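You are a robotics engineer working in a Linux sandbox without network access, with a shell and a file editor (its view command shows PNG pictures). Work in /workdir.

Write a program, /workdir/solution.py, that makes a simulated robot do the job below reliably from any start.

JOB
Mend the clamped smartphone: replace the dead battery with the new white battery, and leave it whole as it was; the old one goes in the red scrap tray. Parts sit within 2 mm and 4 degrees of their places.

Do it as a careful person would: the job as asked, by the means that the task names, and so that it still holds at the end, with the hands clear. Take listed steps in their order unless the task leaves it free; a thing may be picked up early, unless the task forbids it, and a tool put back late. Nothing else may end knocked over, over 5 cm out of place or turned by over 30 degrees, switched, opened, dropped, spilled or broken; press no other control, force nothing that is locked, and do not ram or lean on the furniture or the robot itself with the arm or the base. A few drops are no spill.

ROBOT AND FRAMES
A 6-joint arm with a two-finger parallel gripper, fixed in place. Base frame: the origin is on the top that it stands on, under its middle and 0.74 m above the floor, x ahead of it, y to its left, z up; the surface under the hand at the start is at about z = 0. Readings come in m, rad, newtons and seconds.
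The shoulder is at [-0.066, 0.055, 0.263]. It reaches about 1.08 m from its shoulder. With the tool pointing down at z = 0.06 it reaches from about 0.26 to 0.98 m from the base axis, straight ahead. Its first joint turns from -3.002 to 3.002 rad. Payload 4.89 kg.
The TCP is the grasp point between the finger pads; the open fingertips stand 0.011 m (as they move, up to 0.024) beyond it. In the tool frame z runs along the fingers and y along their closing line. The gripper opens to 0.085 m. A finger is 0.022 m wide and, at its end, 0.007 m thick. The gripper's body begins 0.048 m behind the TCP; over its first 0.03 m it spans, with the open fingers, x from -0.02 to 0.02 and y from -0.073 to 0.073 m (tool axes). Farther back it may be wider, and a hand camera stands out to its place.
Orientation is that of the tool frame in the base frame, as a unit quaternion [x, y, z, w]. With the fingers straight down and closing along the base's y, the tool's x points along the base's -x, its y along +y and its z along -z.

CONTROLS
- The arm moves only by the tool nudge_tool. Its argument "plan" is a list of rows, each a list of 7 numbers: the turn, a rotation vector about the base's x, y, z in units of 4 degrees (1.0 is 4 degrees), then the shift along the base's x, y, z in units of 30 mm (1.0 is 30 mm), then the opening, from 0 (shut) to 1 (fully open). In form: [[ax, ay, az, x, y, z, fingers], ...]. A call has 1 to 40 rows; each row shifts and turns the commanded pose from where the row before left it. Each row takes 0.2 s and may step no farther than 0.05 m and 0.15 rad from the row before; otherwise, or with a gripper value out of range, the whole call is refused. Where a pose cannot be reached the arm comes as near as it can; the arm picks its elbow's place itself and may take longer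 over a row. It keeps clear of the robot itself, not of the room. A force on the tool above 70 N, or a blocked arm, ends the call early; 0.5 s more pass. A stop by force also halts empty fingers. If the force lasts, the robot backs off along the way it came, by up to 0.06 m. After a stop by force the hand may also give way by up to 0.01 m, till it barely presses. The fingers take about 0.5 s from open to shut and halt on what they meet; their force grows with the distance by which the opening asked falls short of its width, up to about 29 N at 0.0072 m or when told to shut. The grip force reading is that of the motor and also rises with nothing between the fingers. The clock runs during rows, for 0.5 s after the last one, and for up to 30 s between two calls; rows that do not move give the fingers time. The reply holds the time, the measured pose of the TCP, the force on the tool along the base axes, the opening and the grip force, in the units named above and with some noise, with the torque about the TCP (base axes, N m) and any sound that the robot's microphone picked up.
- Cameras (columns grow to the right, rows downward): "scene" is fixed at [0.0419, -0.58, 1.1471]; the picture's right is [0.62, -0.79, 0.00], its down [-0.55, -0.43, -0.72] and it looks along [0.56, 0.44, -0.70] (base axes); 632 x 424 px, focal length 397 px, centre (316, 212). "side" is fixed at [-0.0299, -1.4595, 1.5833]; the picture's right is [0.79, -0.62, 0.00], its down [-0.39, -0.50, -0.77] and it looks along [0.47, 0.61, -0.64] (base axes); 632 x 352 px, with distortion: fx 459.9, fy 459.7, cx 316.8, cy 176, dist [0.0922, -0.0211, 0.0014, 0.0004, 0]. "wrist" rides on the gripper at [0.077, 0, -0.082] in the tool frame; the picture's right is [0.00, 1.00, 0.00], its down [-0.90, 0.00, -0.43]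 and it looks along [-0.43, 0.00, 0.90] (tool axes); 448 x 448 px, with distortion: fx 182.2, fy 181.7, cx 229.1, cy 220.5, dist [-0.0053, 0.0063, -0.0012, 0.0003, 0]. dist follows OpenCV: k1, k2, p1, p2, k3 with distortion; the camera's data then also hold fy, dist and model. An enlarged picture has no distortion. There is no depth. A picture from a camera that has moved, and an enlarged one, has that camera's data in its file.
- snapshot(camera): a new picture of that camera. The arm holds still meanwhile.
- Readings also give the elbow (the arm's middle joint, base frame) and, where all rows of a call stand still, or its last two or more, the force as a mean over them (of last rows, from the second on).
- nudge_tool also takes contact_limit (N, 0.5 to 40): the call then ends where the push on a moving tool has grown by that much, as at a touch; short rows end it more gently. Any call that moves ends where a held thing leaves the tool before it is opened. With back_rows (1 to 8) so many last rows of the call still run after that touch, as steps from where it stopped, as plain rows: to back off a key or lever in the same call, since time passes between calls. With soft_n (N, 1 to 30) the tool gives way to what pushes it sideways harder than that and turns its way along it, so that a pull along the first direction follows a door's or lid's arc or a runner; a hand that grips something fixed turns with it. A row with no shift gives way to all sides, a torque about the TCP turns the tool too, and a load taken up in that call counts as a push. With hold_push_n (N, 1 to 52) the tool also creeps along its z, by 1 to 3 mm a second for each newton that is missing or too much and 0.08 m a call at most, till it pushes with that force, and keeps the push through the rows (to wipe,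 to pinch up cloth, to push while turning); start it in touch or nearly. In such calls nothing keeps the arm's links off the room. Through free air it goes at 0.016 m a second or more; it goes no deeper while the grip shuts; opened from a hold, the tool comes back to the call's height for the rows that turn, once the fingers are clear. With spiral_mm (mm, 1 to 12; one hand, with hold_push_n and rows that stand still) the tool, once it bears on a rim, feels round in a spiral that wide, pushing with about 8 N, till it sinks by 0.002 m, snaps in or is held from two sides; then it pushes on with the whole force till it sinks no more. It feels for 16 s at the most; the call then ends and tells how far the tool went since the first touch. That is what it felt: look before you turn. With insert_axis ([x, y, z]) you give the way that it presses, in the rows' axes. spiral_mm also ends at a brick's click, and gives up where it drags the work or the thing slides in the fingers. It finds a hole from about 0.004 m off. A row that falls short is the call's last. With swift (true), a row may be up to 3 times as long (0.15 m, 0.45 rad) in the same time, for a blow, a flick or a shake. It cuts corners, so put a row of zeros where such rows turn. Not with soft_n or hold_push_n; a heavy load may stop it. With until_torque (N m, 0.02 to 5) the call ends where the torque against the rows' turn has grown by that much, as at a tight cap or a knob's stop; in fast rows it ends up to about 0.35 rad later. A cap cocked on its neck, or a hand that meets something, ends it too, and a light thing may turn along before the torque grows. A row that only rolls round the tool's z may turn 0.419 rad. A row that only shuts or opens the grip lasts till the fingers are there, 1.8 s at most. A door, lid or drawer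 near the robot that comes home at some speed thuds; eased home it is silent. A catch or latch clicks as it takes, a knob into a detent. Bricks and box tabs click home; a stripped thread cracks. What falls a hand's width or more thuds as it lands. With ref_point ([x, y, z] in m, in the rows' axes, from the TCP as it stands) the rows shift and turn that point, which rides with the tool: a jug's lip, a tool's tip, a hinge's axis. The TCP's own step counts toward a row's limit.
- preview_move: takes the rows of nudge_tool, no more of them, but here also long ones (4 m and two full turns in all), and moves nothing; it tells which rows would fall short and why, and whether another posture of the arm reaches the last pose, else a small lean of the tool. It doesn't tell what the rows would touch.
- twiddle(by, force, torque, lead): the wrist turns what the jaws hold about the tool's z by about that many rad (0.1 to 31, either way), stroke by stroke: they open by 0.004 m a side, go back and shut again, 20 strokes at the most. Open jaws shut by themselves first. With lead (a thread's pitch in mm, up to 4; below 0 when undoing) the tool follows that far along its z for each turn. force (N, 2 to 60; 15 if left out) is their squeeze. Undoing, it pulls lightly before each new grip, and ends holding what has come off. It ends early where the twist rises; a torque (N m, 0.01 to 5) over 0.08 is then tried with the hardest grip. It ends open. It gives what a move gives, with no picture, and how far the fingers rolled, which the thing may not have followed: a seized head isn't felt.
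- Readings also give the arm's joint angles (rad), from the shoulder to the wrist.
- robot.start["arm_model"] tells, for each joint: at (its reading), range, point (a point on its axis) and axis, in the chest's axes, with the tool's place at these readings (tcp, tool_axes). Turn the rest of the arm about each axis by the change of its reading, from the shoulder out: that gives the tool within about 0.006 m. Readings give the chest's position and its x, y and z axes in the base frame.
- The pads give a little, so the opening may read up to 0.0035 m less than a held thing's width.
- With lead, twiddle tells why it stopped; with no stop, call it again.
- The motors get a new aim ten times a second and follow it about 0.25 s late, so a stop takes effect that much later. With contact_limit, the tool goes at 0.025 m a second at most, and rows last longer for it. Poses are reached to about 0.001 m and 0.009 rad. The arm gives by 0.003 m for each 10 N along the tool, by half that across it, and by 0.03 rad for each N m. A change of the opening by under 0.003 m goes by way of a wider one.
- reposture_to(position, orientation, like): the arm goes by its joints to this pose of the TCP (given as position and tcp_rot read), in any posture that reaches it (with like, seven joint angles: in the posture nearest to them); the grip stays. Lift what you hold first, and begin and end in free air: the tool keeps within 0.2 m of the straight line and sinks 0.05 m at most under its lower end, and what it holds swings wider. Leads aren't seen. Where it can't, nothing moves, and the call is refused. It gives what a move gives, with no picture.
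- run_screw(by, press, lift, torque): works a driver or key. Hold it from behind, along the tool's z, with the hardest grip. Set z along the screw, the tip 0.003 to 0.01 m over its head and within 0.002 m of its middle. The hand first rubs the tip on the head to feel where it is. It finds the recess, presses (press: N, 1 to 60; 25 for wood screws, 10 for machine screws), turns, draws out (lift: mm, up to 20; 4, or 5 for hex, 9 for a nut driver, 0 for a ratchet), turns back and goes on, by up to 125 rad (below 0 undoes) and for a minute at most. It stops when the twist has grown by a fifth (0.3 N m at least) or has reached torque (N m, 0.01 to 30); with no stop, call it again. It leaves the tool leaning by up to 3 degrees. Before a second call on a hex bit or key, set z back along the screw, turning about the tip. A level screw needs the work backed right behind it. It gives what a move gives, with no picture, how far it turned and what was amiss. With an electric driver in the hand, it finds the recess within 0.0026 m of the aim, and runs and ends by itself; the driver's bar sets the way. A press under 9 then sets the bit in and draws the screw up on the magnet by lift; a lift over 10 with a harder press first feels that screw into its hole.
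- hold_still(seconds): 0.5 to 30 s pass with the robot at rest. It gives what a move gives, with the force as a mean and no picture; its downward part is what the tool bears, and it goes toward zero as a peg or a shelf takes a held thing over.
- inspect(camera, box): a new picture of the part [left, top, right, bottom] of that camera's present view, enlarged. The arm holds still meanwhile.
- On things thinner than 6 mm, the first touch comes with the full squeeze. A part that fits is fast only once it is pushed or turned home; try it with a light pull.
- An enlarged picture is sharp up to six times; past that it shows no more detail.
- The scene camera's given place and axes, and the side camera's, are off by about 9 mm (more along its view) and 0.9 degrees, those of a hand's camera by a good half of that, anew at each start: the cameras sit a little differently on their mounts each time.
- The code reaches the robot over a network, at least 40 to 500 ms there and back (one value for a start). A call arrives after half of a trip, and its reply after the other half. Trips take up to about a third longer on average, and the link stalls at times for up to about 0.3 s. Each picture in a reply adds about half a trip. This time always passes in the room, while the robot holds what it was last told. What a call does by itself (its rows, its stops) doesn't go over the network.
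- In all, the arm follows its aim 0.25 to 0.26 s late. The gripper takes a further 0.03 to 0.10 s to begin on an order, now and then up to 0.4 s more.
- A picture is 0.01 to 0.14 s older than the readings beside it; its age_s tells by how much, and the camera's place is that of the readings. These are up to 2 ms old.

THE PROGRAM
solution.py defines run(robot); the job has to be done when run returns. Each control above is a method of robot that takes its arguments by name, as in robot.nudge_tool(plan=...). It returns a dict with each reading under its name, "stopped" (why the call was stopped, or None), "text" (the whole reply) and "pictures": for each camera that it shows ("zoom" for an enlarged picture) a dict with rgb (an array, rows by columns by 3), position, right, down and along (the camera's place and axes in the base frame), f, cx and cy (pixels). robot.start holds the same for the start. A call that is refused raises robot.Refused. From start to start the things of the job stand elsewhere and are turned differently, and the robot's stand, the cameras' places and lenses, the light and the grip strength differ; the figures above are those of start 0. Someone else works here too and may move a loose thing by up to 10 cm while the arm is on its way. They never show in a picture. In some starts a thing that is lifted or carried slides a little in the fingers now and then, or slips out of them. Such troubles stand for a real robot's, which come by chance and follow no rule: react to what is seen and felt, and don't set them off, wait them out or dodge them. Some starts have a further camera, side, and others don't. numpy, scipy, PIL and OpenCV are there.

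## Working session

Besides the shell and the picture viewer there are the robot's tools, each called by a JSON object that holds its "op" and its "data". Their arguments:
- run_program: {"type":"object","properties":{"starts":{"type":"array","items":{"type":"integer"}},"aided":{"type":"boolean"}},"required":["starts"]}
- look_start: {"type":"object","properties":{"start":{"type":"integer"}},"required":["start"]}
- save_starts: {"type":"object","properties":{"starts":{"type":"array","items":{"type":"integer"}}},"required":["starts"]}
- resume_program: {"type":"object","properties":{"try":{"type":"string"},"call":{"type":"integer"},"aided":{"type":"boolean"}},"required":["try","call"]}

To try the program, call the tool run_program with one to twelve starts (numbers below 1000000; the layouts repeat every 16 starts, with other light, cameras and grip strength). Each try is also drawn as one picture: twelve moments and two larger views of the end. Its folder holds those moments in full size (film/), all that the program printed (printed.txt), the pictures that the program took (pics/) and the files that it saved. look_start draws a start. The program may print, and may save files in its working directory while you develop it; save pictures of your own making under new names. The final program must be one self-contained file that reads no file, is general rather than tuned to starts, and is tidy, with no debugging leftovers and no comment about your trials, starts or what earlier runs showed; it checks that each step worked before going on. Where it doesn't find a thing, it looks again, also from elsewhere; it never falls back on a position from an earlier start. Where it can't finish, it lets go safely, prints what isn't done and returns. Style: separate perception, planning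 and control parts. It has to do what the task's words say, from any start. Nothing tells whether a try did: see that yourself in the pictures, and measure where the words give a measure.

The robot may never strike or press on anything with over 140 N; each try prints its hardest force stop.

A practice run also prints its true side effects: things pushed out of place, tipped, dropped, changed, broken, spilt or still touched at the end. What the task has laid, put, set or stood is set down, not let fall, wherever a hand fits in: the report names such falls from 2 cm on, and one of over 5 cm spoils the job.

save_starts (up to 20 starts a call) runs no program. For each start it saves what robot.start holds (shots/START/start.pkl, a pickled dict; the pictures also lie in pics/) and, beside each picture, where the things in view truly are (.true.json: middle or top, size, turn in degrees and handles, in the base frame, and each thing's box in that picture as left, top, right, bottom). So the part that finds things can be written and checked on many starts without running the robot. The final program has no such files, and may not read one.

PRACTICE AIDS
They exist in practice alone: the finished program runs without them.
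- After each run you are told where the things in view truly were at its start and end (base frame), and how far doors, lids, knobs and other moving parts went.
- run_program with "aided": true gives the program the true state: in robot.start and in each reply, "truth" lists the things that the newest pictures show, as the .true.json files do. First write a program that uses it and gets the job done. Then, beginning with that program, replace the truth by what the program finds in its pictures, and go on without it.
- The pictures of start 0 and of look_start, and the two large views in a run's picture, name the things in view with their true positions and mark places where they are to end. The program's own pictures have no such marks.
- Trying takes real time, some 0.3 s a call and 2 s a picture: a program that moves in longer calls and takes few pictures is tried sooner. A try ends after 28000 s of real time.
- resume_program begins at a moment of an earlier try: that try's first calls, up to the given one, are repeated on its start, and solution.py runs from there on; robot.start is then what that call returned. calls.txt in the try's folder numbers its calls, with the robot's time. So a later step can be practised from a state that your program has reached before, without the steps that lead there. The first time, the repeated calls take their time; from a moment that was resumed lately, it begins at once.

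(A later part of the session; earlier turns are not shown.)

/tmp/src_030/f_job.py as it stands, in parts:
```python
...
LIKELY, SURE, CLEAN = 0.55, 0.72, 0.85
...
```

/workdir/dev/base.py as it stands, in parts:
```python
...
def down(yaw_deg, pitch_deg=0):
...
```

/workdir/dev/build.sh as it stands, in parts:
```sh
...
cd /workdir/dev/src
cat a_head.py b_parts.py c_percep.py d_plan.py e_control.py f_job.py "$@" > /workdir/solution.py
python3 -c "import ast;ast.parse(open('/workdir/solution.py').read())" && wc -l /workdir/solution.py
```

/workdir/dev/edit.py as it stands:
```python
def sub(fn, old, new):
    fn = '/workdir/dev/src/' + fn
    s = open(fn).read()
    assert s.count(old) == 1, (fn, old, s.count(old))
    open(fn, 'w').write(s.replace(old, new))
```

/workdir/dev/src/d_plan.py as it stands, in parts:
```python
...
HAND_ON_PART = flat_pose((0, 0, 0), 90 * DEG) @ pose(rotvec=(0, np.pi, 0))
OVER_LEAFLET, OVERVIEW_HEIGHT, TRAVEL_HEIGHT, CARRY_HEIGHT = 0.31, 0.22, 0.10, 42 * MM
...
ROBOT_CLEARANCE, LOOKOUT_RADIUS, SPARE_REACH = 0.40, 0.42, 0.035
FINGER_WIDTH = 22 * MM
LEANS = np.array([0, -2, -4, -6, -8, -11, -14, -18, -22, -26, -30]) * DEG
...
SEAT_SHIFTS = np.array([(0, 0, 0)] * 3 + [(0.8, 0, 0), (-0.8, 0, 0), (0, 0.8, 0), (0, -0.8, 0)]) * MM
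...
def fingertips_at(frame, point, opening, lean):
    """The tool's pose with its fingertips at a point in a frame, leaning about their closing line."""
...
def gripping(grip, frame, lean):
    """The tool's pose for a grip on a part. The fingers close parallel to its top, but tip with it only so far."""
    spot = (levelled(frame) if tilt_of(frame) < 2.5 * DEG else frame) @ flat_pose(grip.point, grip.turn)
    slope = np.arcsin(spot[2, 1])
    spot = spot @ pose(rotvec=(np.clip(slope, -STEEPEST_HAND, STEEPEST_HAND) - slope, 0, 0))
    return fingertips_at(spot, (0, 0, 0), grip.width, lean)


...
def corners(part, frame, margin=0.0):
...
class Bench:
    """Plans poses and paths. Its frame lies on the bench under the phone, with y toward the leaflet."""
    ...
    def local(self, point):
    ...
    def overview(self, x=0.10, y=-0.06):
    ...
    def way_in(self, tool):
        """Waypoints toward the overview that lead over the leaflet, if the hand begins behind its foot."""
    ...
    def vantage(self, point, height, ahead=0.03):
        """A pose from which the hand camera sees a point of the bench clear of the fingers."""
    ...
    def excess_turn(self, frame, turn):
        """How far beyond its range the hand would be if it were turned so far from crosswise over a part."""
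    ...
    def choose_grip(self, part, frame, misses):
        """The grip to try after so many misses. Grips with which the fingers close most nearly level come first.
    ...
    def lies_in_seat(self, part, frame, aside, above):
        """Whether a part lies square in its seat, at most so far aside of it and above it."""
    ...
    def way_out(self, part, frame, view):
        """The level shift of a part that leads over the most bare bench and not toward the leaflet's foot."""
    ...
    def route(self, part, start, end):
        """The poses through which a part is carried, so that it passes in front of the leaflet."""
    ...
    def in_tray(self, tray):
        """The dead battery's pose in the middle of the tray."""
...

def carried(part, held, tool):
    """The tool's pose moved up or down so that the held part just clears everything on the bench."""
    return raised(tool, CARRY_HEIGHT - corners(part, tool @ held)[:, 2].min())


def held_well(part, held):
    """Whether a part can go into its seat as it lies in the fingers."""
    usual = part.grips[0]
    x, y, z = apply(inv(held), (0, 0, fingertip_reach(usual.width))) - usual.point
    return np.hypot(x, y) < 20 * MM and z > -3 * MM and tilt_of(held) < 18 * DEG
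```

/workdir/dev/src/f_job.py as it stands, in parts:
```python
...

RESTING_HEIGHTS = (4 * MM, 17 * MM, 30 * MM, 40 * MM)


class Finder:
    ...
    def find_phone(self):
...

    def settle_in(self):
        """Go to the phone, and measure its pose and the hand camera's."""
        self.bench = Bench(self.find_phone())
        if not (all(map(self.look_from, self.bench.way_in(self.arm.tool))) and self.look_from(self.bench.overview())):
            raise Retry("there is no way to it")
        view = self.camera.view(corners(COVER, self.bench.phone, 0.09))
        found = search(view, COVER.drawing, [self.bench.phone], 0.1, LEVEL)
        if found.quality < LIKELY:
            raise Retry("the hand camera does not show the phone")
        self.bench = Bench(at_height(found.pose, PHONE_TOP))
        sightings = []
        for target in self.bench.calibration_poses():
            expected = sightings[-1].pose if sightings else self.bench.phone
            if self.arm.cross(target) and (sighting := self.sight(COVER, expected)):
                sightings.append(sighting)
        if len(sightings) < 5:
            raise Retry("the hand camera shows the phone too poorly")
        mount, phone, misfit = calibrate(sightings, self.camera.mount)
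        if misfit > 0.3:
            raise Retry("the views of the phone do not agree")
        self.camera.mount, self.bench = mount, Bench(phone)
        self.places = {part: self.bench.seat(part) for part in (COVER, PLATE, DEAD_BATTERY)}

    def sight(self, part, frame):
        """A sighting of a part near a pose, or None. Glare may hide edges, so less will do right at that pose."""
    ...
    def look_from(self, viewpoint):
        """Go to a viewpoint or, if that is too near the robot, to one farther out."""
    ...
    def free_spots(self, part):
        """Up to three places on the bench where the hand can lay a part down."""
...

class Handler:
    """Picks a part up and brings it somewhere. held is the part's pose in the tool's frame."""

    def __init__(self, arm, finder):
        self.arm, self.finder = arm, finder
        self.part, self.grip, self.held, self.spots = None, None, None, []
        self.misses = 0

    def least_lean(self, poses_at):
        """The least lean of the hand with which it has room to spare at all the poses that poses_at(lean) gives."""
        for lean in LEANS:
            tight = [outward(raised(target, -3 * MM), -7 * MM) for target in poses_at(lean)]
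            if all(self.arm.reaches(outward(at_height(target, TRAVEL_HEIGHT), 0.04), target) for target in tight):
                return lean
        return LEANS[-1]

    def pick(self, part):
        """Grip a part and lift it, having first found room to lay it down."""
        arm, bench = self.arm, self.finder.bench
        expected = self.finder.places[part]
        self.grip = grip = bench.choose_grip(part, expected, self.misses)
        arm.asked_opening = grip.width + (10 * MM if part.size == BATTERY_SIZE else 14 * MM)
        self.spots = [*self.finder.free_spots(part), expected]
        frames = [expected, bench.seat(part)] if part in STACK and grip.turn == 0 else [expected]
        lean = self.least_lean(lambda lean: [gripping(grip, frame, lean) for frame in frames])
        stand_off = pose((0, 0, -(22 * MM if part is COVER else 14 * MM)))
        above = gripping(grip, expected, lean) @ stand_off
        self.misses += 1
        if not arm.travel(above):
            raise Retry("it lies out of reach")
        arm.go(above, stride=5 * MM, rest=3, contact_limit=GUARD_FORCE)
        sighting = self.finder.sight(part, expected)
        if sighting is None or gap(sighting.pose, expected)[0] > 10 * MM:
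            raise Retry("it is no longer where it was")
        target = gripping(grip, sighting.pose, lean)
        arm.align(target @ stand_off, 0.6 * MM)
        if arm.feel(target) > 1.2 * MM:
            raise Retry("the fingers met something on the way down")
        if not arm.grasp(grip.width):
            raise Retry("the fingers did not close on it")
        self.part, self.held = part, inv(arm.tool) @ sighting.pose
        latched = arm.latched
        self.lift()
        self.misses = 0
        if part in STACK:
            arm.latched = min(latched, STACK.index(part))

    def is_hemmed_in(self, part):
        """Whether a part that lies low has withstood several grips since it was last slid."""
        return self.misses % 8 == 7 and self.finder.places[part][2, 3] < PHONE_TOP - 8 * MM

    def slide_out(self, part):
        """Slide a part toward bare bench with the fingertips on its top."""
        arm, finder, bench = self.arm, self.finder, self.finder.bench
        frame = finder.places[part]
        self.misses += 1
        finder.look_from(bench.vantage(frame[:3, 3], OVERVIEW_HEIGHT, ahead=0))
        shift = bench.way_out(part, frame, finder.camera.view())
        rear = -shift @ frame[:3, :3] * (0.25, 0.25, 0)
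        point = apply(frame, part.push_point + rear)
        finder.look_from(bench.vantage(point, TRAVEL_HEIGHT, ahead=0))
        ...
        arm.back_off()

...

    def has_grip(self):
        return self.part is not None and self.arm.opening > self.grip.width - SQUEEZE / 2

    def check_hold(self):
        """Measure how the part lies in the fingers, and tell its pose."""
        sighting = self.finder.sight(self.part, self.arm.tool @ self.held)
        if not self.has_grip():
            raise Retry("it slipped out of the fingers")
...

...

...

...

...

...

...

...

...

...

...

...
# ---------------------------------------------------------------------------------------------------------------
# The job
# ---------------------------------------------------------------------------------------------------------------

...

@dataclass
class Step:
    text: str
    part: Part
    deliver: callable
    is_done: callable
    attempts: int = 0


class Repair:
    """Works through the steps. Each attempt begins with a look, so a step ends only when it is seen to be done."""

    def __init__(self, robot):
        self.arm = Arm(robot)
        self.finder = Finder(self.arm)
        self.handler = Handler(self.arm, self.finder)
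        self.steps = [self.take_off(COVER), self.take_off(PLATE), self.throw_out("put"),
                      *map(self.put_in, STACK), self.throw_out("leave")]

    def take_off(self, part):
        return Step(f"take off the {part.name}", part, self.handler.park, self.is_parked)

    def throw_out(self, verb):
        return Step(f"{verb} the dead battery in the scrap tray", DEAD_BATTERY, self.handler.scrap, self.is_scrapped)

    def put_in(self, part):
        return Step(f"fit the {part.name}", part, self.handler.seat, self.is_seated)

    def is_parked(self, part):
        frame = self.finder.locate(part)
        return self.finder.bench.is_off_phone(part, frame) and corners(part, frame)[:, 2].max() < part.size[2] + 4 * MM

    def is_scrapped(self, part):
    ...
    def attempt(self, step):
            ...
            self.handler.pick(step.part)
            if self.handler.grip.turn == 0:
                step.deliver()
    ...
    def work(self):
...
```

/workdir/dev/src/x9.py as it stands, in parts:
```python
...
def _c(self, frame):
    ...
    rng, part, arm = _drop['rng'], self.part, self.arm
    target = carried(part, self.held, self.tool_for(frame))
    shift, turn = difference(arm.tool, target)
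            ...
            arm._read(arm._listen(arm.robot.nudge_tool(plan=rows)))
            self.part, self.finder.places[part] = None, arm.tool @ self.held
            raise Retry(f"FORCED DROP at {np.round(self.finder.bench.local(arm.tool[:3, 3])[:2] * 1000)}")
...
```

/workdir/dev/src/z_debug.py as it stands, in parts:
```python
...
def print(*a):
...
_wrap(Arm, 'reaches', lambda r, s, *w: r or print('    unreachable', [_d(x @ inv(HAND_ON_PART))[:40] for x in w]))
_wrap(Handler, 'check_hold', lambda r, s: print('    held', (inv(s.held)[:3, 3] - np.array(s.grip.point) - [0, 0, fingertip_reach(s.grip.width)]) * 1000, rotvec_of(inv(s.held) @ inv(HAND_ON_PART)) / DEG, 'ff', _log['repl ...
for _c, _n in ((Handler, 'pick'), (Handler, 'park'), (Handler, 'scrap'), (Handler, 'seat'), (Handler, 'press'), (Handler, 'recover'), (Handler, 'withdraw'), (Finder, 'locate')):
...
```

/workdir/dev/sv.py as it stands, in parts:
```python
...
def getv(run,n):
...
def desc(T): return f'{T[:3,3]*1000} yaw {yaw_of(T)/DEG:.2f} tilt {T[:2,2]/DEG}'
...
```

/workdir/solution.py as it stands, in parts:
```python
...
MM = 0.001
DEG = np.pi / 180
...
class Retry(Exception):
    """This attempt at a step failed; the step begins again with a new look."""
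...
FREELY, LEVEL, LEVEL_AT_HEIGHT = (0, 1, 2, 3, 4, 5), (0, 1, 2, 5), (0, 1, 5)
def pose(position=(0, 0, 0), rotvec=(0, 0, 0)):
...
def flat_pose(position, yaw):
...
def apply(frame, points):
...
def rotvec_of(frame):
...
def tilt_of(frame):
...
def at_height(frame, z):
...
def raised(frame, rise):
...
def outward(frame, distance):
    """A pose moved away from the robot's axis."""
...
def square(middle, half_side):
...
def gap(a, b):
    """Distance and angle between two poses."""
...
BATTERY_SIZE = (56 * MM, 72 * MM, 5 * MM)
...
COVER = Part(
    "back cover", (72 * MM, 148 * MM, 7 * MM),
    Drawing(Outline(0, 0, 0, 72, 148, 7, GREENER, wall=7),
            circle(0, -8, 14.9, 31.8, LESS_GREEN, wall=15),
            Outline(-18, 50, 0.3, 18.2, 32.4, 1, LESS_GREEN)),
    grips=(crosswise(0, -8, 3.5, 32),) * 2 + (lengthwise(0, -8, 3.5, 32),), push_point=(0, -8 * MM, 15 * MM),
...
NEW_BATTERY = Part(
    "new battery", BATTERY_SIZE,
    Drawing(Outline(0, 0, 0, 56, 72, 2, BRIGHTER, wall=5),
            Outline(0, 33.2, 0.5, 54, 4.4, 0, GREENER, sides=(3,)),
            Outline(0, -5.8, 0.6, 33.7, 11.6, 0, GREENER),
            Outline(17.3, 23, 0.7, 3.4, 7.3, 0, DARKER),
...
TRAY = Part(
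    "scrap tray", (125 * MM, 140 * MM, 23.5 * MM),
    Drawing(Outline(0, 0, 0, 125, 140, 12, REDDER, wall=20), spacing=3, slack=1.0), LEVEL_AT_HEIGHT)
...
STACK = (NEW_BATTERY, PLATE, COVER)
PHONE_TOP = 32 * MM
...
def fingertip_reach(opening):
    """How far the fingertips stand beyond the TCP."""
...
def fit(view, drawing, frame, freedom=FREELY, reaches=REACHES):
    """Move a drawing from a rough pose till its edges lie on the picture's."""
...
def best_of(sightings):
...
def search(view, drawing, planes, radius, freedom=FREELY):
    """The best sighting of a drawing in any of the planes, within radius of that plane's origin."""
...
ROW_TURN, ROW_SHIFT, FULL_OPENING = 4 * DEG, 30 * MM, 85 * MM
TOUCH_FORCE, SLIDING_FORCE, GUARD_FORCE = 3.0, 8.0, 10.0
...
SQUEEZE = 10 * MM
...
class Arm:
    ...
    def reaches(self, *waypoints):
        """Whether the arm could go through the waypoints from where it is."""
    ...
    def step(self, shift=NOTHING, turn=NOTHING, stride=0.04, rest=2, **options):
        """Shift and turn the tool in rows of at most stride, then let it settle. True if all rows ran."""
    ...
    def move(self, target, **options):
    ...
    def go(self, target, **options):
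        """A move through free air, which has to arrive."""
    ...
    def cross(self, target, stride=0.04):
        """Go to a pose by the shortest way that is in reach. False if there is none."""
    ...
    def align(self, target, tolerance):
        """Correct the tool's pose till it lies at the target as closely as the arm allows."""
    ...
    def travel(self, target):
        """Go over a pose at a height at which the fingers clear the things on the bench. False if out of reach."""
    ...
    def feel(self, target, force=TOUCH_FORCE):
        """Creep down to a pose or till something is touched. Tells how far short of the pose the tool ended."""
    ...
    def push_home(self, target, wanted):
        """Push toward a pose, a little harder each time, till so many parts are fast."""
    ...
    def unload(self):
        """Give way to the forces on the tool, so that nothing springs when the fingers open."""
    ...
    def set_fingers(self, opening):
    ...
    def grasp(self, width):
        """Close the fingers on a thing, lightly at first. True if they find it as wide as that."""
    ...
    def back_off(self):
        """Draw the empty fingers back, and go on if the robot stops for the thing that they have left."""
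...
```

View /tmp/m.png

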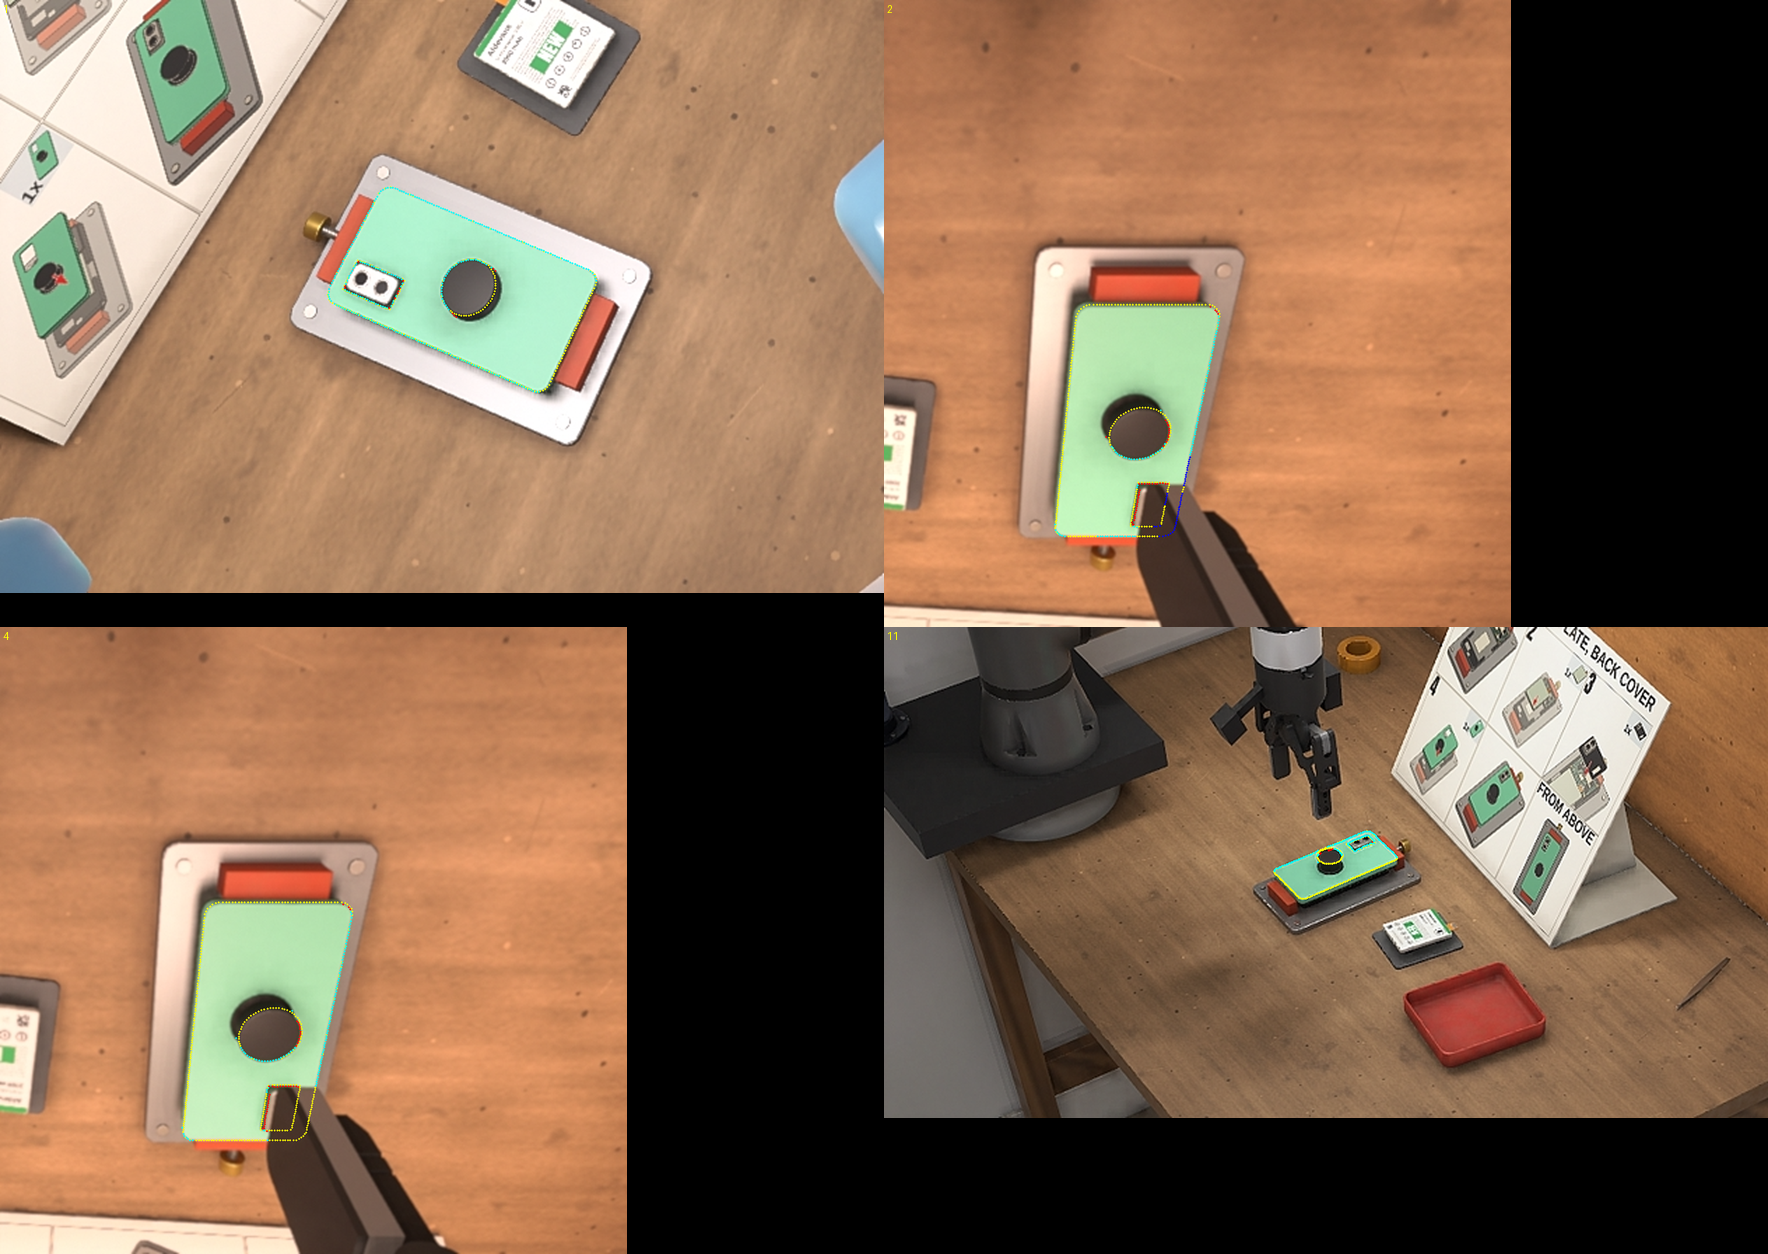

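```bash
cd /workdir/dev; python3 - <<'EOF'
from edit import sub
# --- planning: a Hold class
sub('d_plan.py', '''def carried(part, held, tool):
    """The tool's pose moved up or down so that the held part just clears everything on the bench."""
    return raised(tool, CARRY_HEIGHT - corners(part, tool @ held)[:, 2].min())


def held_well(part, held):
    """Whether a part can go into its seat as it lies in the fingers."""
    usual = part.grips[0]
    x, y, z = apply(inv(held), (0, 0, fingertip_reach(usual.width))) - usual.point
    return np.hypot(x, y) < 20 * MM and z > -3 * MM and tilt_of(held) < 18 * DEG
''', '''@dataclass
class Hold:
    """A part in the fingers. pose is its pose in the tool's frame."""
    part: Part
    grip: Grip
    pose: np.ndarray

    @property
    def tips(self):
        return np.array([0, 0, fingertip_reach(self.grip.width)])

    def tool_for(self, frame):
        return frame @ inv(self.pose)

    def pivoted(self, angle):
        """The part's pose in the tool's frame if it had swung about the fingertips."""
        return pose(self.tips, (0, angle, 0)) @ pose(-self.tips) @ self.pose

    def lowest(self, tool):
        """The height of the part's lowest corner, or of a fingertip's if that is lower."""
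        pads = square(np.zeros(3), 0.5) * (FINGER_WIDTH, self.grip.width + 2 * FINGER_THICKNESS, 0) + self.tips
        return apply(tool, [*corners(self.part, self.pose), *pads])[:, 2].min()

    def carrying(self, tool):
        """The tool's pose moved up or down so that the part just clears everything on the bench."""
        return raised(tool, CARRY_HEIGHT - self.lowest(tool))

    def suits_seat(self):
        """Whether the part can go into its seat as it lies in the fingers."""
        x, y, z = apply(inv(self.pose), self.tips) - self.part.grips[0].point
        return np.hypot(x, y) < 20 * MM and z > -3 * MM and tilt_of(self.pose) < 18 * DEG
''')
sub('d_plan.py', 'FINGER_WIDTH = 22 * MM', 'FINGER_WIDTH, FINGER_THICKNESS = 22 * MM, 7 * MM')
sub('d_plan.py', '''    return fingertips_at(spot, (0, 0, 0), grip.width, lean)''', '''    return fingertips_at(at_height(spot, max(spot[2, 3], 1.2 * MM)), (0, 0, 0), grip.width, lean)''')

s = open('src/f_job.py').read()
a, b = s.index('class Handler:'), s.index('# ' + '-' * 111 + '\n# The job')
s = s[:a] + '''class Handler:
    """Picks a part up and brings it somewhere."""

    def __init__(self, arm, finder):
        self.arm, self.finder = arm, finder
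        self.hold, self.spots, self.misses = None, [], 0

    def least_lean(self, poses_at):
        """The least lean of the hand with which it has room to spare at all the poses that poses_at(lean) gives."""
        for lean in LEANS:
            tight = [outward(raised(target, -3 * MM), -7 * MM) for target in poses_at(lean)]
            if all(self.arm.reaches(outward(at_height(target, TRAVEL_HEIGHT), 0.04), target) for target in tight):
                return lean
        return LEANS[-1]

    def pick(self, part):
        """Grip a part and lift it, having first found room to lay it down."""
        arm, bench = self.arm, self.finder.bench
        expected = self.finder.places[part]
        grip = bench.choose_grip(part, expected, self.misses)
        arm.asked_opening = grip.width + (10 * MM if part.size == BATTERY_SIZE else 14 * MM)
        self.spots = [*self.finder.free_spots(part), expected]
        frames = [expected, bench.seat(part)] if part in STACK and grip.turn == 0 else [expected]
        lean = self.least_lean(lambda lean: [gripping(grip, frame, lean) for frame in frames])
        stand_off = pose((0, 0, -(22 * MM if part is COVER else 14 * MM)))
        above = gripping(grip, expected, lean) @ stand_off
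        self.misses += 1
        if not arm.travel(above):
            raise Retry("it lies out of reach")
        arm.go(above, stride=5 * MM, rest=3, contact_limit=GUARD_FORCE)
        sighting = self.finder.sight(part, expected)
        if sighting is None or gap(sighting.pose, expected)[0] > 10 * MM:
            raise Retry("it is no longer where it was")
        target = gripping(grip, sighting.pose, lean)
        arm.align(target @ stand_off, 0.6 * MM)
        if arm.feel(target) > 1.2 * MM:
            raise Retry("the fingers met something on the way down")
        if not arm.grasp(grip.width):
            raise Retry("the fingers did not close on it")
        self.hold = Hold(part, grip, inv(arm.tool) @ sighting.pose)
        latched = arm.latched
        self.lift()
        self.misses = 0
        if part in STACK:
            arm.latched = min(latched, STACK.index(part))

    def is_hemmed_in(self, part):
        """Whether a part that lies low has withstood a round of grips since it was last slid."""
        return self.misses % 8 == 7 and self.finder.places[part][2, 3] < PHONE_TOP - 8 * MM

    def slide_out(self, part):
        """Slide a part toward bare bench with the fingertips on its top."""
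        arm, finder, bench = self.arm, self.finder, self.finder.bench
        frame = finder.places[part]
        self.misses += 1
        finder.look_from(bench.vantage(frame[:3, 3], OVERVIEW_HEIGHT, ahead=0))
        shift = bench.way_out(part, frame, finder.camera.view())
        rear = -shift @ frame[:3, :3] * (0.25, 0.25, 0)
        point = apply(frame, part.push_point + rear)
        finder.look_from(bench.vantage(point, TRAVEL_HEIGHT, ahead=0))
        arm.feel(raised(self.hover(bench.frame, bench.local(point)), -5 * MM))
        arm.step(shift, stride=3 * MM, rest=0, hold_push_n=SLIDING_FORCE, contact_limit=2 * SLIDING_FORCE)
        arm.back_off()

    def hover(self, frame, point):
        """Bring the shut fingers over a point in a frame. Tells the tool's pose at which they would touch it."""
        self.arm.asked_opening = 4 * MM
        touch_at = partial(fingertips_at, frame, point, self.arm.asked_opening)
        touch = touch_at(self.least_lean(lambda lean: [touch_at(lean)]))
        self.arm.go(raised(touch, 14 * MM), stride=5 * MM, rest=3, contact_limit=GUARD_FORCE)
        return touch

    def has_grip(self):
        return self.hold is not None and self.arm.opening > self.hold.grip.width - SQUEEZE / 2

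    def check_hold(self):
        """Measure how the part lies in the fingers, and tell its pose."""
        for pivot in PIVOTS:
            sighting = self.finder.sight(self.hold.part, self.arm.tool @ self.hold.pivoted(pivot))
            if not self.has_grip():
                raise Retry("it slipped out of the fingers")
            if sighting:
                self.hold.pose = inv(sighting.matches.view.tool) @ sighting.pose
                return sighting.pose
        raise Retry("it cannot be seen in the fingers")

    def lift(self):
        rise = CARRY_HEIGHT - self.hold.lowest(self.arm.tool)
        self.arm.step((0, 0, max(rise, 2 * MM)), stride=4 * MM)
        self.check_hold()

    def carry(self, frame):
        """Bring the part over a pose, low over the bench. False if there is no way."""
        arm, hold = self.arm, self.hold
        if hold.lowest(arm.tool) < CARRY_HEIGHT - 5 * MM:
            arm.move(hold.carrying(arm.tool), stride=4 * MM)
        stops = self.finder.bench.route(hold.part, arm.tool @ hold.pose, frame)
        arrivals = [arm.cross(hold.carrying(hold.tool_for(stop)), stride=0.02) for stop in stops]
        self.check_hold()
        return arrivals[-1]

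    def set_down(self, frame):
        """Lower the part to a pose and let go. False, with the part lifted again, if it lands too high."""
        arm, hold = self.arm, self.hold
        arm.go(hold.tool_for(raised(frame, 28 * MM)), stride=0.01, rest=0)
        arm.feel(hold.tool_for(raised(frame, -4 * MM)))
        if hold.lowest(arm.tool) > corners(hold.part, frame)[:, 2].min() + 5 * MM:
            self.lift()
            return False
        arm.unload()
        self.release()
        return True

    def release(self):
        """Open the fingers where they are and draw them back."""
        if self.hold:
            self.finder.places[self.hold.part] = self.arm.tool @ self.hold.pose
            opening, self.hold = self.hold.grip.width + 9 * MM, None
        else:
            opening = max(self.arm.asked_opening, min(self.arm.opening + 5 * MM, FULL_OPENING))
        self.arm.set_fingers(opening)
        self.arm.back_off()

    def park(self):
        for spot in self.spots:
            spot = spot @ flat_pose((0, 0, 0), -self.finder.bench.excess_turn(spot, self.hold.grip.turn))
            if self.carry(spot) and self.set_down(spot):
                return
        raise Retry("there is no place to lay it down")

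    def scrap(self):
        finder = self.finder
        if not self.carry(finder.bench.in_tray(finder.places[TRAY])):
            raise Retry("the tray is out of reach")
        if finder.sight(TRAY, finder.places[TRAY]) is None:
            raise Retry("the tray is no longer where it was")
        if not self.set_down(finder.bench.in_tray(finder.places[TRAY])):
            raise Retry("it did not reach the tray's floor")

    def seat(self):
        """Lower the part into its seat, steering by the hand camera, and push it home."""
        arm, hold, part, bench = self.arm, self.hold, self.hold.part, self.finder.bench
        if hold.suits_seat() and not self.carry(bench.seat(part)):
            raise Retry("its seat is out of reach")
        drift = np.zeros(3)
        for shift in SEAT_SHIFTS:
            if not hold.suits_seat():
                raise Retry("it lies badly in the fingers")
            aim = bench.seat(part) @ pose(shift - drift)
            arm.align(hold.tool_for(raised(aim, part.lead_in)), MM)
            self.check_hold()
            arm.align(hold.tool_for(raised(aim, part.lead_in)), 0.35 * MM)
            arm.feel(hold.tool_for(raised(aim, -3 * MM)))
            frame = self.check_hold()
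            if bench.lies_in_seat(part, frame, 1.2 * MM, 4.4 * MM if part is NEW_BATTERY else 2 * MM):
                arm.unload()
                self.release()
                if arm.latched >= STACK.index(part):
                    self.press(part)
                return
            drift[:2] = np.clip((drift[:2] + apply(inv(aim), frame[:3, 3])[:2]) / 2, -MM, MM)
            arm.step((0, 0, aim[2, 3] + part.lead_in - frame[2, 3]), stride=3 * MM)
            self.check_hold()
        raise Retry("it does not go into its seat")

    def press(self, part):
        """Push a part that lies in its seat home with the fingertips."""
        arm, bench = self.arm, self.finder.bench
        sighting = self.finder.sight(part, bench.seat(part))
        if sighting is None or not bench.lies_in_seat(part, sighting.pose, 2 * MM, 4 * MM):
            raise Retry("it did not sink into its seat")
        touch = self.hover(bench.seat(part), part.push_point)
        arm.push_home(raised(touch, -5 * MM), STACK.index(part) + 1)
        arm.back_off()

    def empty_hand(self):
        """Lower what the fingers still hold till it rests, and let go."""
        with suppress(Retry):
            if self.has_grip():
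                self.arm.feel(raised(self.arm.tool, -self.hold.lowest(self.arm.tool) - 4 * MM))
        self.release()

    def recover(self):
        """After a failed attempt: lay down what the fingers still hold, on a free spot if that can be done."""
        with suppress(Retry):
            if self.has_grip():
                self.park()
                return
        self.empty_hand()

    def withdraw(self):
        """Leave the hand empty and clear of the work."""
        with suppress(Retry):
            if self.hold:
                self.empty_hand()
            if self.finder.places:
                self.finder.look_from(self.finder.bench.overview())


''' + s[b:]
open('src/f_job.py', 'w').write(s)
sub('f_job.py', 'if self.handler.grip.turn == 0:', 'if self.handler.hold.grip.turn == 0:')
sub('f_job.py', 'RESTING_HEIGHTS = (4 * MM, 17 * MM, 30 * MM, 40 * MM)\n', 'RESTING_HEIGHTS = (4 * MM, 17 * MM, 30 * MM, 40 * MM)\nPIVOTS = np.array([0, 22, -22, 44, -44]) * DEG\n')
sub('f_job.py', '''    def settle_in(self):
        """Go to the phone, and measure its pose and the hand camera's."""
        self.bench = Bench(self.find_phone())
        if not (all(map(self.look_from, self.bench.way_in(self.arm.tool))) and self.look_from(self.bench.overview())):
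            raise Retry("there is no way to it")
        view = self.camera.view(corners(COVER, self.bench.phone, 0.09))
        found = search(view, COVER.drawing, [self.bench.phone], 0.1, LEVEL)
        if found.quality < LIKELY:
            raise Retry("the hand camera does not show the phone")
        self.bench = Bench(at_height(found.pose, PHONE_TOP))
''', '''    def approach(self, rough):
        """Go to a rough plan of the bench, and tell the phone's pose as the hand camera shows it there."""
        if not all(map(self.look_from, rough.way_in(self.arm.tool))):
            raise Retry("there is no way to it")
        for viewpoint in (rough.overview(), rough.overview(0.04, -0.02)):
            self.look_from(viewpoint)
            view = self.camera.view(corners(COVER, rough.phone, 0.09))
            found = search(view, COVER.drawing, [rough.phone], 0.1, LEVEL)
            if found.quality > LIKELY:
                return at_height(found.pose, PHONE_TOP)
        raise Retry("the hand camera does not show it")

    def settle_in(self):
        """Go to the phone, and measure its pose and the hand camera's."""
        self.bench = Bench(self.approach(Bench(self.find_phone())))
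''')
# debug
sub('z_debug.py', "(inv(s.held)[:3, 3] - np.array(s.grip.point) - [0, 0, fingertip_reach(s.grip.width)]) * 1000, rotvec_of(inv(s.held) @ inv(HAND_ON_PART)) / DEG", "(apply(inv(s.hold.pose), s.hold.tips) - s.hold.grip.point) * 1000, rotvec_of(inv(s.hold.pose) @ inv(HAND_ON_PART)) / DEG")
s = open('src/x9.py').read()
s = s.replace("self.part, self.arm\n", "self.hold.part, self.arm\n").replace("carried(part, self.held, self.tool_for(frame))", "self.hold.carrying(self.hold.tool_for(frame))").replace("self.grip.", "self.hold.grip.").replace("self.part, self.finder.places[part] = None, arm.tool @ self.held", "self.finder.places[part], self.hold = arm.tool @ self.hold.pose, None")
open('src/x9.py', 'w').write(s)
EOF
./build.sh z_debug.py x9.py; python3 -m pyflakes /workdir/solution.py 2>&1 | head; cat > e16.py <<'EOF'
from sv import *
v, tag = getv('56_279', 60)
_, t59 = getv('56_279', 59)
# expected pose: as held at the grasp
for n in (60, 61):
    v, tag = getv('56_279', n)
    grip = NEW_BATTERY.grips[2]
    held = inv(gripping(grip, t59[1], 0)) @ t59[1]
    H = Hold(NEW_BATTERY, grip, held)
    for a in (0, 22, -22, 44, -44):
        fr = v.tool @ H.pivoted(a * DEG)
        s = best_of([fit(v, NEW_BATTERY.drawing, fr), search(v, NEW_BATTERY.drawing, [raised(fr, r*MM) for r in (-8, 0, 8)], 0.02)])
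        print(n, a, round(s.quality, 2), desc(s.pose))
EOF
python3 e16.py
```

```text
1411 /workdir/solution.py
python3.13: No module named pyflakes
60 0 0.42 [331.07 273.05  49.59] yaw 10.69 tilt [5.77 1.67]
60 22 0.26 [315.06 272.18  47.68] yaw 115.28 tilt [30.69  6.02]
60 -22 0.82 [320.68 271.11  49.48] yaw 11.13 tilt [-21.52  -4.19]
60 44 0.34 [325.64 269.45  31.56] yaw 92.81 tilt [44.82  9.56]
60 -44 0.82 [320.69 271.12  49.47] yaw 11.13 tilt [-21.52  -4.2 ]
61 0 0.39 [739.98 281.46  47.96] yaw -1.98 tilt [1.47 2.  ]
61 22 0.24 [731.89 281.8   42.22] yaw 0.84 tilt [20.14 -0.78]
61 -22 0.83 [729.09 281.68  43.8 ] yaw -0.70 tilt [-30.75   1.74]
61 44 0.24 [735.88 286.    37.51] yaw -75.36 tilt [39.45 -0.18]
61 -44 0.83 [729.09 281.68  43.79] yaw -0.70 tilt [-30.75   1.73]
```

```bash
cd /workdir; ls; ls dev dev/src; wc -l dev/src/*.py; cat dev/build.sh; cat dev/src/x9.py; cat dev/src/z_debug.py
```

```text
dev
pics
runs
shots
solution.py
start0
dev:
ba.pkl
ba.py
ba2.py
ba3.pkl
ba3.py
base.py
brief.sh
build.sh
e1.py
e10.py
e11.py
e12.py
e13.py
e14.py
e15.py
e16.py
e2.py
e3.py
e4.py
e5.py
e6.py
e7.py
e8.py
e9.py
edit.py
kin.py
m1.png
m2.png
montage.py
ortho.py
ov.py
refit.py
src
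src_bak048
st.sh
sv.py
t1.py
t2.py
t3.py
tp.py
tr.sh
v.png
vis.py

dev/src:
a_head.py
b_parts.py
c_percep.py
d_plan.py
e_control.py
f_job.py
x1.py
x2.py
x3.py
x4.py
x5.py
x6.py
x7.py
x8.py
x9.py
x_state.py
z_debug.py
  103 dev/src/a_head.py
  146 dev/src/b_parts.py
  273 dev/src/c_percep.py
  221 dev/src/d_plan.py
  162 dev/src/e_control.py
  419 dev/src/f_job.py
   29 dev/src/x1.py
   17 dev/src/x2.py
   19 dev/src/x3.py
    9 dev/src/x4.py
   19 dev/src/x5.py
   17 dev/src/x6.py
   28 dev/src/x7.py
   17 dev/src/x8.py
   28 dev/src/x9.py
    4 dev/src/x_state.py
   59 dev/src/z_debug.py
 1570 total
#!/bin/bash
# usage: build.sh [extra files in src...]
cd /workdir/dev/src
cat a_head.py b_parts.py c_percep.py d_plan.py e_control.py f_job.py "$@" > /workdir/solution.py
python3 -c "import ast;ast.parse(open('/workdir/solution.py').read())" && wc -l /workdir/solution.py


# stress test: let parts fall on the way
_carry = Handler.carry
_drop = {}
def _c(self, frame):
    if 'rng' not in _drop:
        _drop['rng'] = np.random.default_rng(int(abs(sum(self.arm.robot.start['position'])) * 1e5))
    rng, part, arm = _drop['rng'], self.hold.part, self.arm
    target = self.hold.carrying(self.hold.tool_for(frame))
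    shift, turn = difference(arm.tool, target)
    key = (part.name, self.finder.bench.is_off_phone(part, frame))
    if key not in _drop and self.hold.grip.turn == 0 and norm(shift) > 0.08:
        _drop[key] = True
        if rng.random() < (0.9 if part.size == BATTERY_SIZE else 0.45 if part is PLATE else 0.3) and arm.reaches(target):
            length = norm(shift)
            d = rng.uniform(0.02, min(length, 0.22)) if rng.random() < 0.3 else rng.uniform(0.02, min(length, 0.14))
            if not key[1] and rng.random() < 0.6: d = length - d + 0.01
            n = max(int(d / 0.02), 1)
            rows = arm._rows(shift * d / length, turn * d / length, n, arm.asked_opening)
            arm.asked_opening = self.hold.grip.width + 6 * MM
            rows[-1] = rows[-1][:6] + [arm.asked_opening / FULL_OPENING]
            rows += arm._rows(shift / length * 0.02, NOTHING, 1, arm.asked_opening) + arm._rows(NOTHING, NOTHING, 2, arm.asked_opening)
            arm._read(arm._listen(arm.robot.nudge_tool(plan=rows)))
            self.finder.places[part], self.hold = arm.tool @ self.hold.pose, None
            raise Retry(f"FORCED DROP at {np.round(self.finder.bench.local(arm.tool[:3, 3])[:2] * 1000)}")
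    return _carry(self, frame)
Handler.carry = _c


# ======== DEBUG
import pickle as _pk, time as _time
np.set_printoptions(precision=2, suppress=True, linewidth=200)
_log = {'n': 0, 'R': None, 'reply': None}
import builtins as _b
def print(*a):
    with open('log.txt', 'a') as f: _b.print(*a, file=f)
    if str(a[0]).startswith(('Stopped', 'Finding', 'A part')): _b.print(*a)
def _d(T):
    R = _log['R']
    if R is not None and R.bench is not None: T = inv(R.bench.frame) @ T
    return f'{T[:3,3]*1000} yaw {yaw_of(T)/DEG:.2f} tilt {T[:2,2]/DEG}'
def _truth(key):
    for t in (_log['reply'] or {}).get('truth', []):
        if key in t['name'] and 'centre' in t: return f"TRUE {t['centre']} {t['yaw']} tilt {t.get('tilt')}"
    return ''
_KEY = {COVER: 'back cover', PLATE: 'plate', NEW_BATTERY: 'white', DEAD_BATTERY: 'dead', TRAY: 'tray'}
def _wrap(cls, name, after=None, before=None):
    f = getattr(cls, name) if cls else globals()[name]
    def g(*a, **k):
        if before: before(*a, **k)
        r = f(*a, **k)
        if after: after(r, *a, **k)
        return r
    setattr(cls, name, g) if cls else globals().__setitem__(name, g)
def _rd(r, arm, reply):
    _log['reply'] = reply
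    h = re.findall(r'heard: (.*)', reply['text'])
    if h or reply['stopped'] or arm.fell_short or _log.get('verbose'):
        print(f"      [{reply['time_s']}] {_d(arm.tool @ inv(HAND_ON_PART))} F {arm.force} T {reply['ft_torque']} o {arm.opening} {h or ''} {(reply['stopped'] or '')[:60]} {'SHORT' if arm.fell_short else ''}")
_wrap(Arm, '_read', _rd)
_wrap(Finder, '__init__', lambda r, s, robot: _log.update(R=s))
def _save(view, tag):
    _log['v'] = _log.get('v', 0) + 1
    _pk.dump(dict(rgb=view.rgb.astype(np.uint8), f=view.focal, cx=view.centre[0], cy=view.centre[1], camera=view.camera, tool=view.tool, opening=view.opening, tag=tag), open(f"v{_log['v']:03d}.pkl", 'wb'))
    return _log['v']
def _name(d): return next(p.name for p in _KEY if p.drawing is d)
_wrap(None, 'search', lambda r, view, d, planes, radius, *a: print(f"    search v{_save(view, (_name(d), r.pose, planes, radius))} {_name(d)} n{len(planes)} r{radius}: q {r.quality:.2f} {_d(r.pose)}"))
_wrap(Finder, 'sight', lambda r, s, part, frame: print(f"    sight {part.name}: " + (f"v{_save(r.matches.view, (part.name, r.pose))} q {r.quality:.2f} {_d(r.pose)} {_truth(_KEY[part])}" if r else 'NONE')))
_wrap(None, 'calibrate', lambda r, sightings, mount: print('  calib', len(sightings), 'mount', (inv(mount) @ r[0])[:3, 3] * 1000, rotvec_of(inv(mount) @ r[0]) / DEG, 'phone', r[1][:3, 3] * 1000, round(yaw_of(r[1]) / DEG, 2), 'misfit', round(r[2], 3), _truth('back cover')))
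_wrap(Finder, 'free_spots', lambda r, f, part: print('    spots', [np.round(f.bench.local(s[:3, 3])[:2] * 1000) for s in r]))
_wrap(Handler, 'least_lean', lambda r, *a: r and print('    lean', r / DEG))
_wrap(Arm, 'reaches', lambda r, s, *w: r or print('    unreachable', [_d(x @ inv(HAND_ON_PART))[:40] for x in w]))
_wrap(Handler, 'check_hold', lambda r, s: print('    held', (apply(inv(s.hold.pose), s.hold.tips) - s.hold.grip.point) * 1000, rotvec_of(inv(s.hold.pose) @ inv(HAND_ON_PART)) / DEG, 'ff', _log['reply']['finger_force']))
for _c, _n in ((Handler, 'pick'), (Handler, 'park'), (Handler, 'scrap'), (Handler, 'seat'), (Handler, 'press'), (Handler, 'recover'), (Handler, 'withdraw'), (Finder, 'locate')):
    _wrap(_c, _n, before=lambda s, *a, _n=_n: print(f"  {_n} {a[0].name if a else ''} t={_log['reply']['time_s']} call={_log['n']} cpu={_time.process_time():.0f}"))
_wrap(Arm, 'feel', lambda r, s, t, *a: print(f"    feel short {r * 1000:.1f} lateral {apply(inv(t), s.tool[:3, 3])[:2] * 1000} F {s.force}"))
_wrap(Arm, 'set_fingers', lambda r, s, o: print(f"    fingers {o * 1000:.0f} -> {s.opening * 1000:.1f} ff {_log['reply']['finger_force']} F {s.force} z {s.tool[2, 3] * 1000:.1f}"))
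def _ls(r, arm, reply):
    _log['n'] += 1
    if 'position' not in reply and 'heard' in reply['text']: print('PICTURE REPLY', list(reply), reply['text'])
_wrap(Arm, '_listen', _ls)
_wrap(Arm, 'reaches', lambda *a: _log.update(n=_log['n'] + 1))

_wrap(Bench, 'choose_grip', lambda g, b, part, frame, misses: print('    grip', np.array(g.point) * 1000, round(g.turn / DEG), 'misses', misses))

_wrap(Bench, 'way_out', lambda r, b, *a: print('    way out', b.frame[:3, :3].T @ r * 1000))
```

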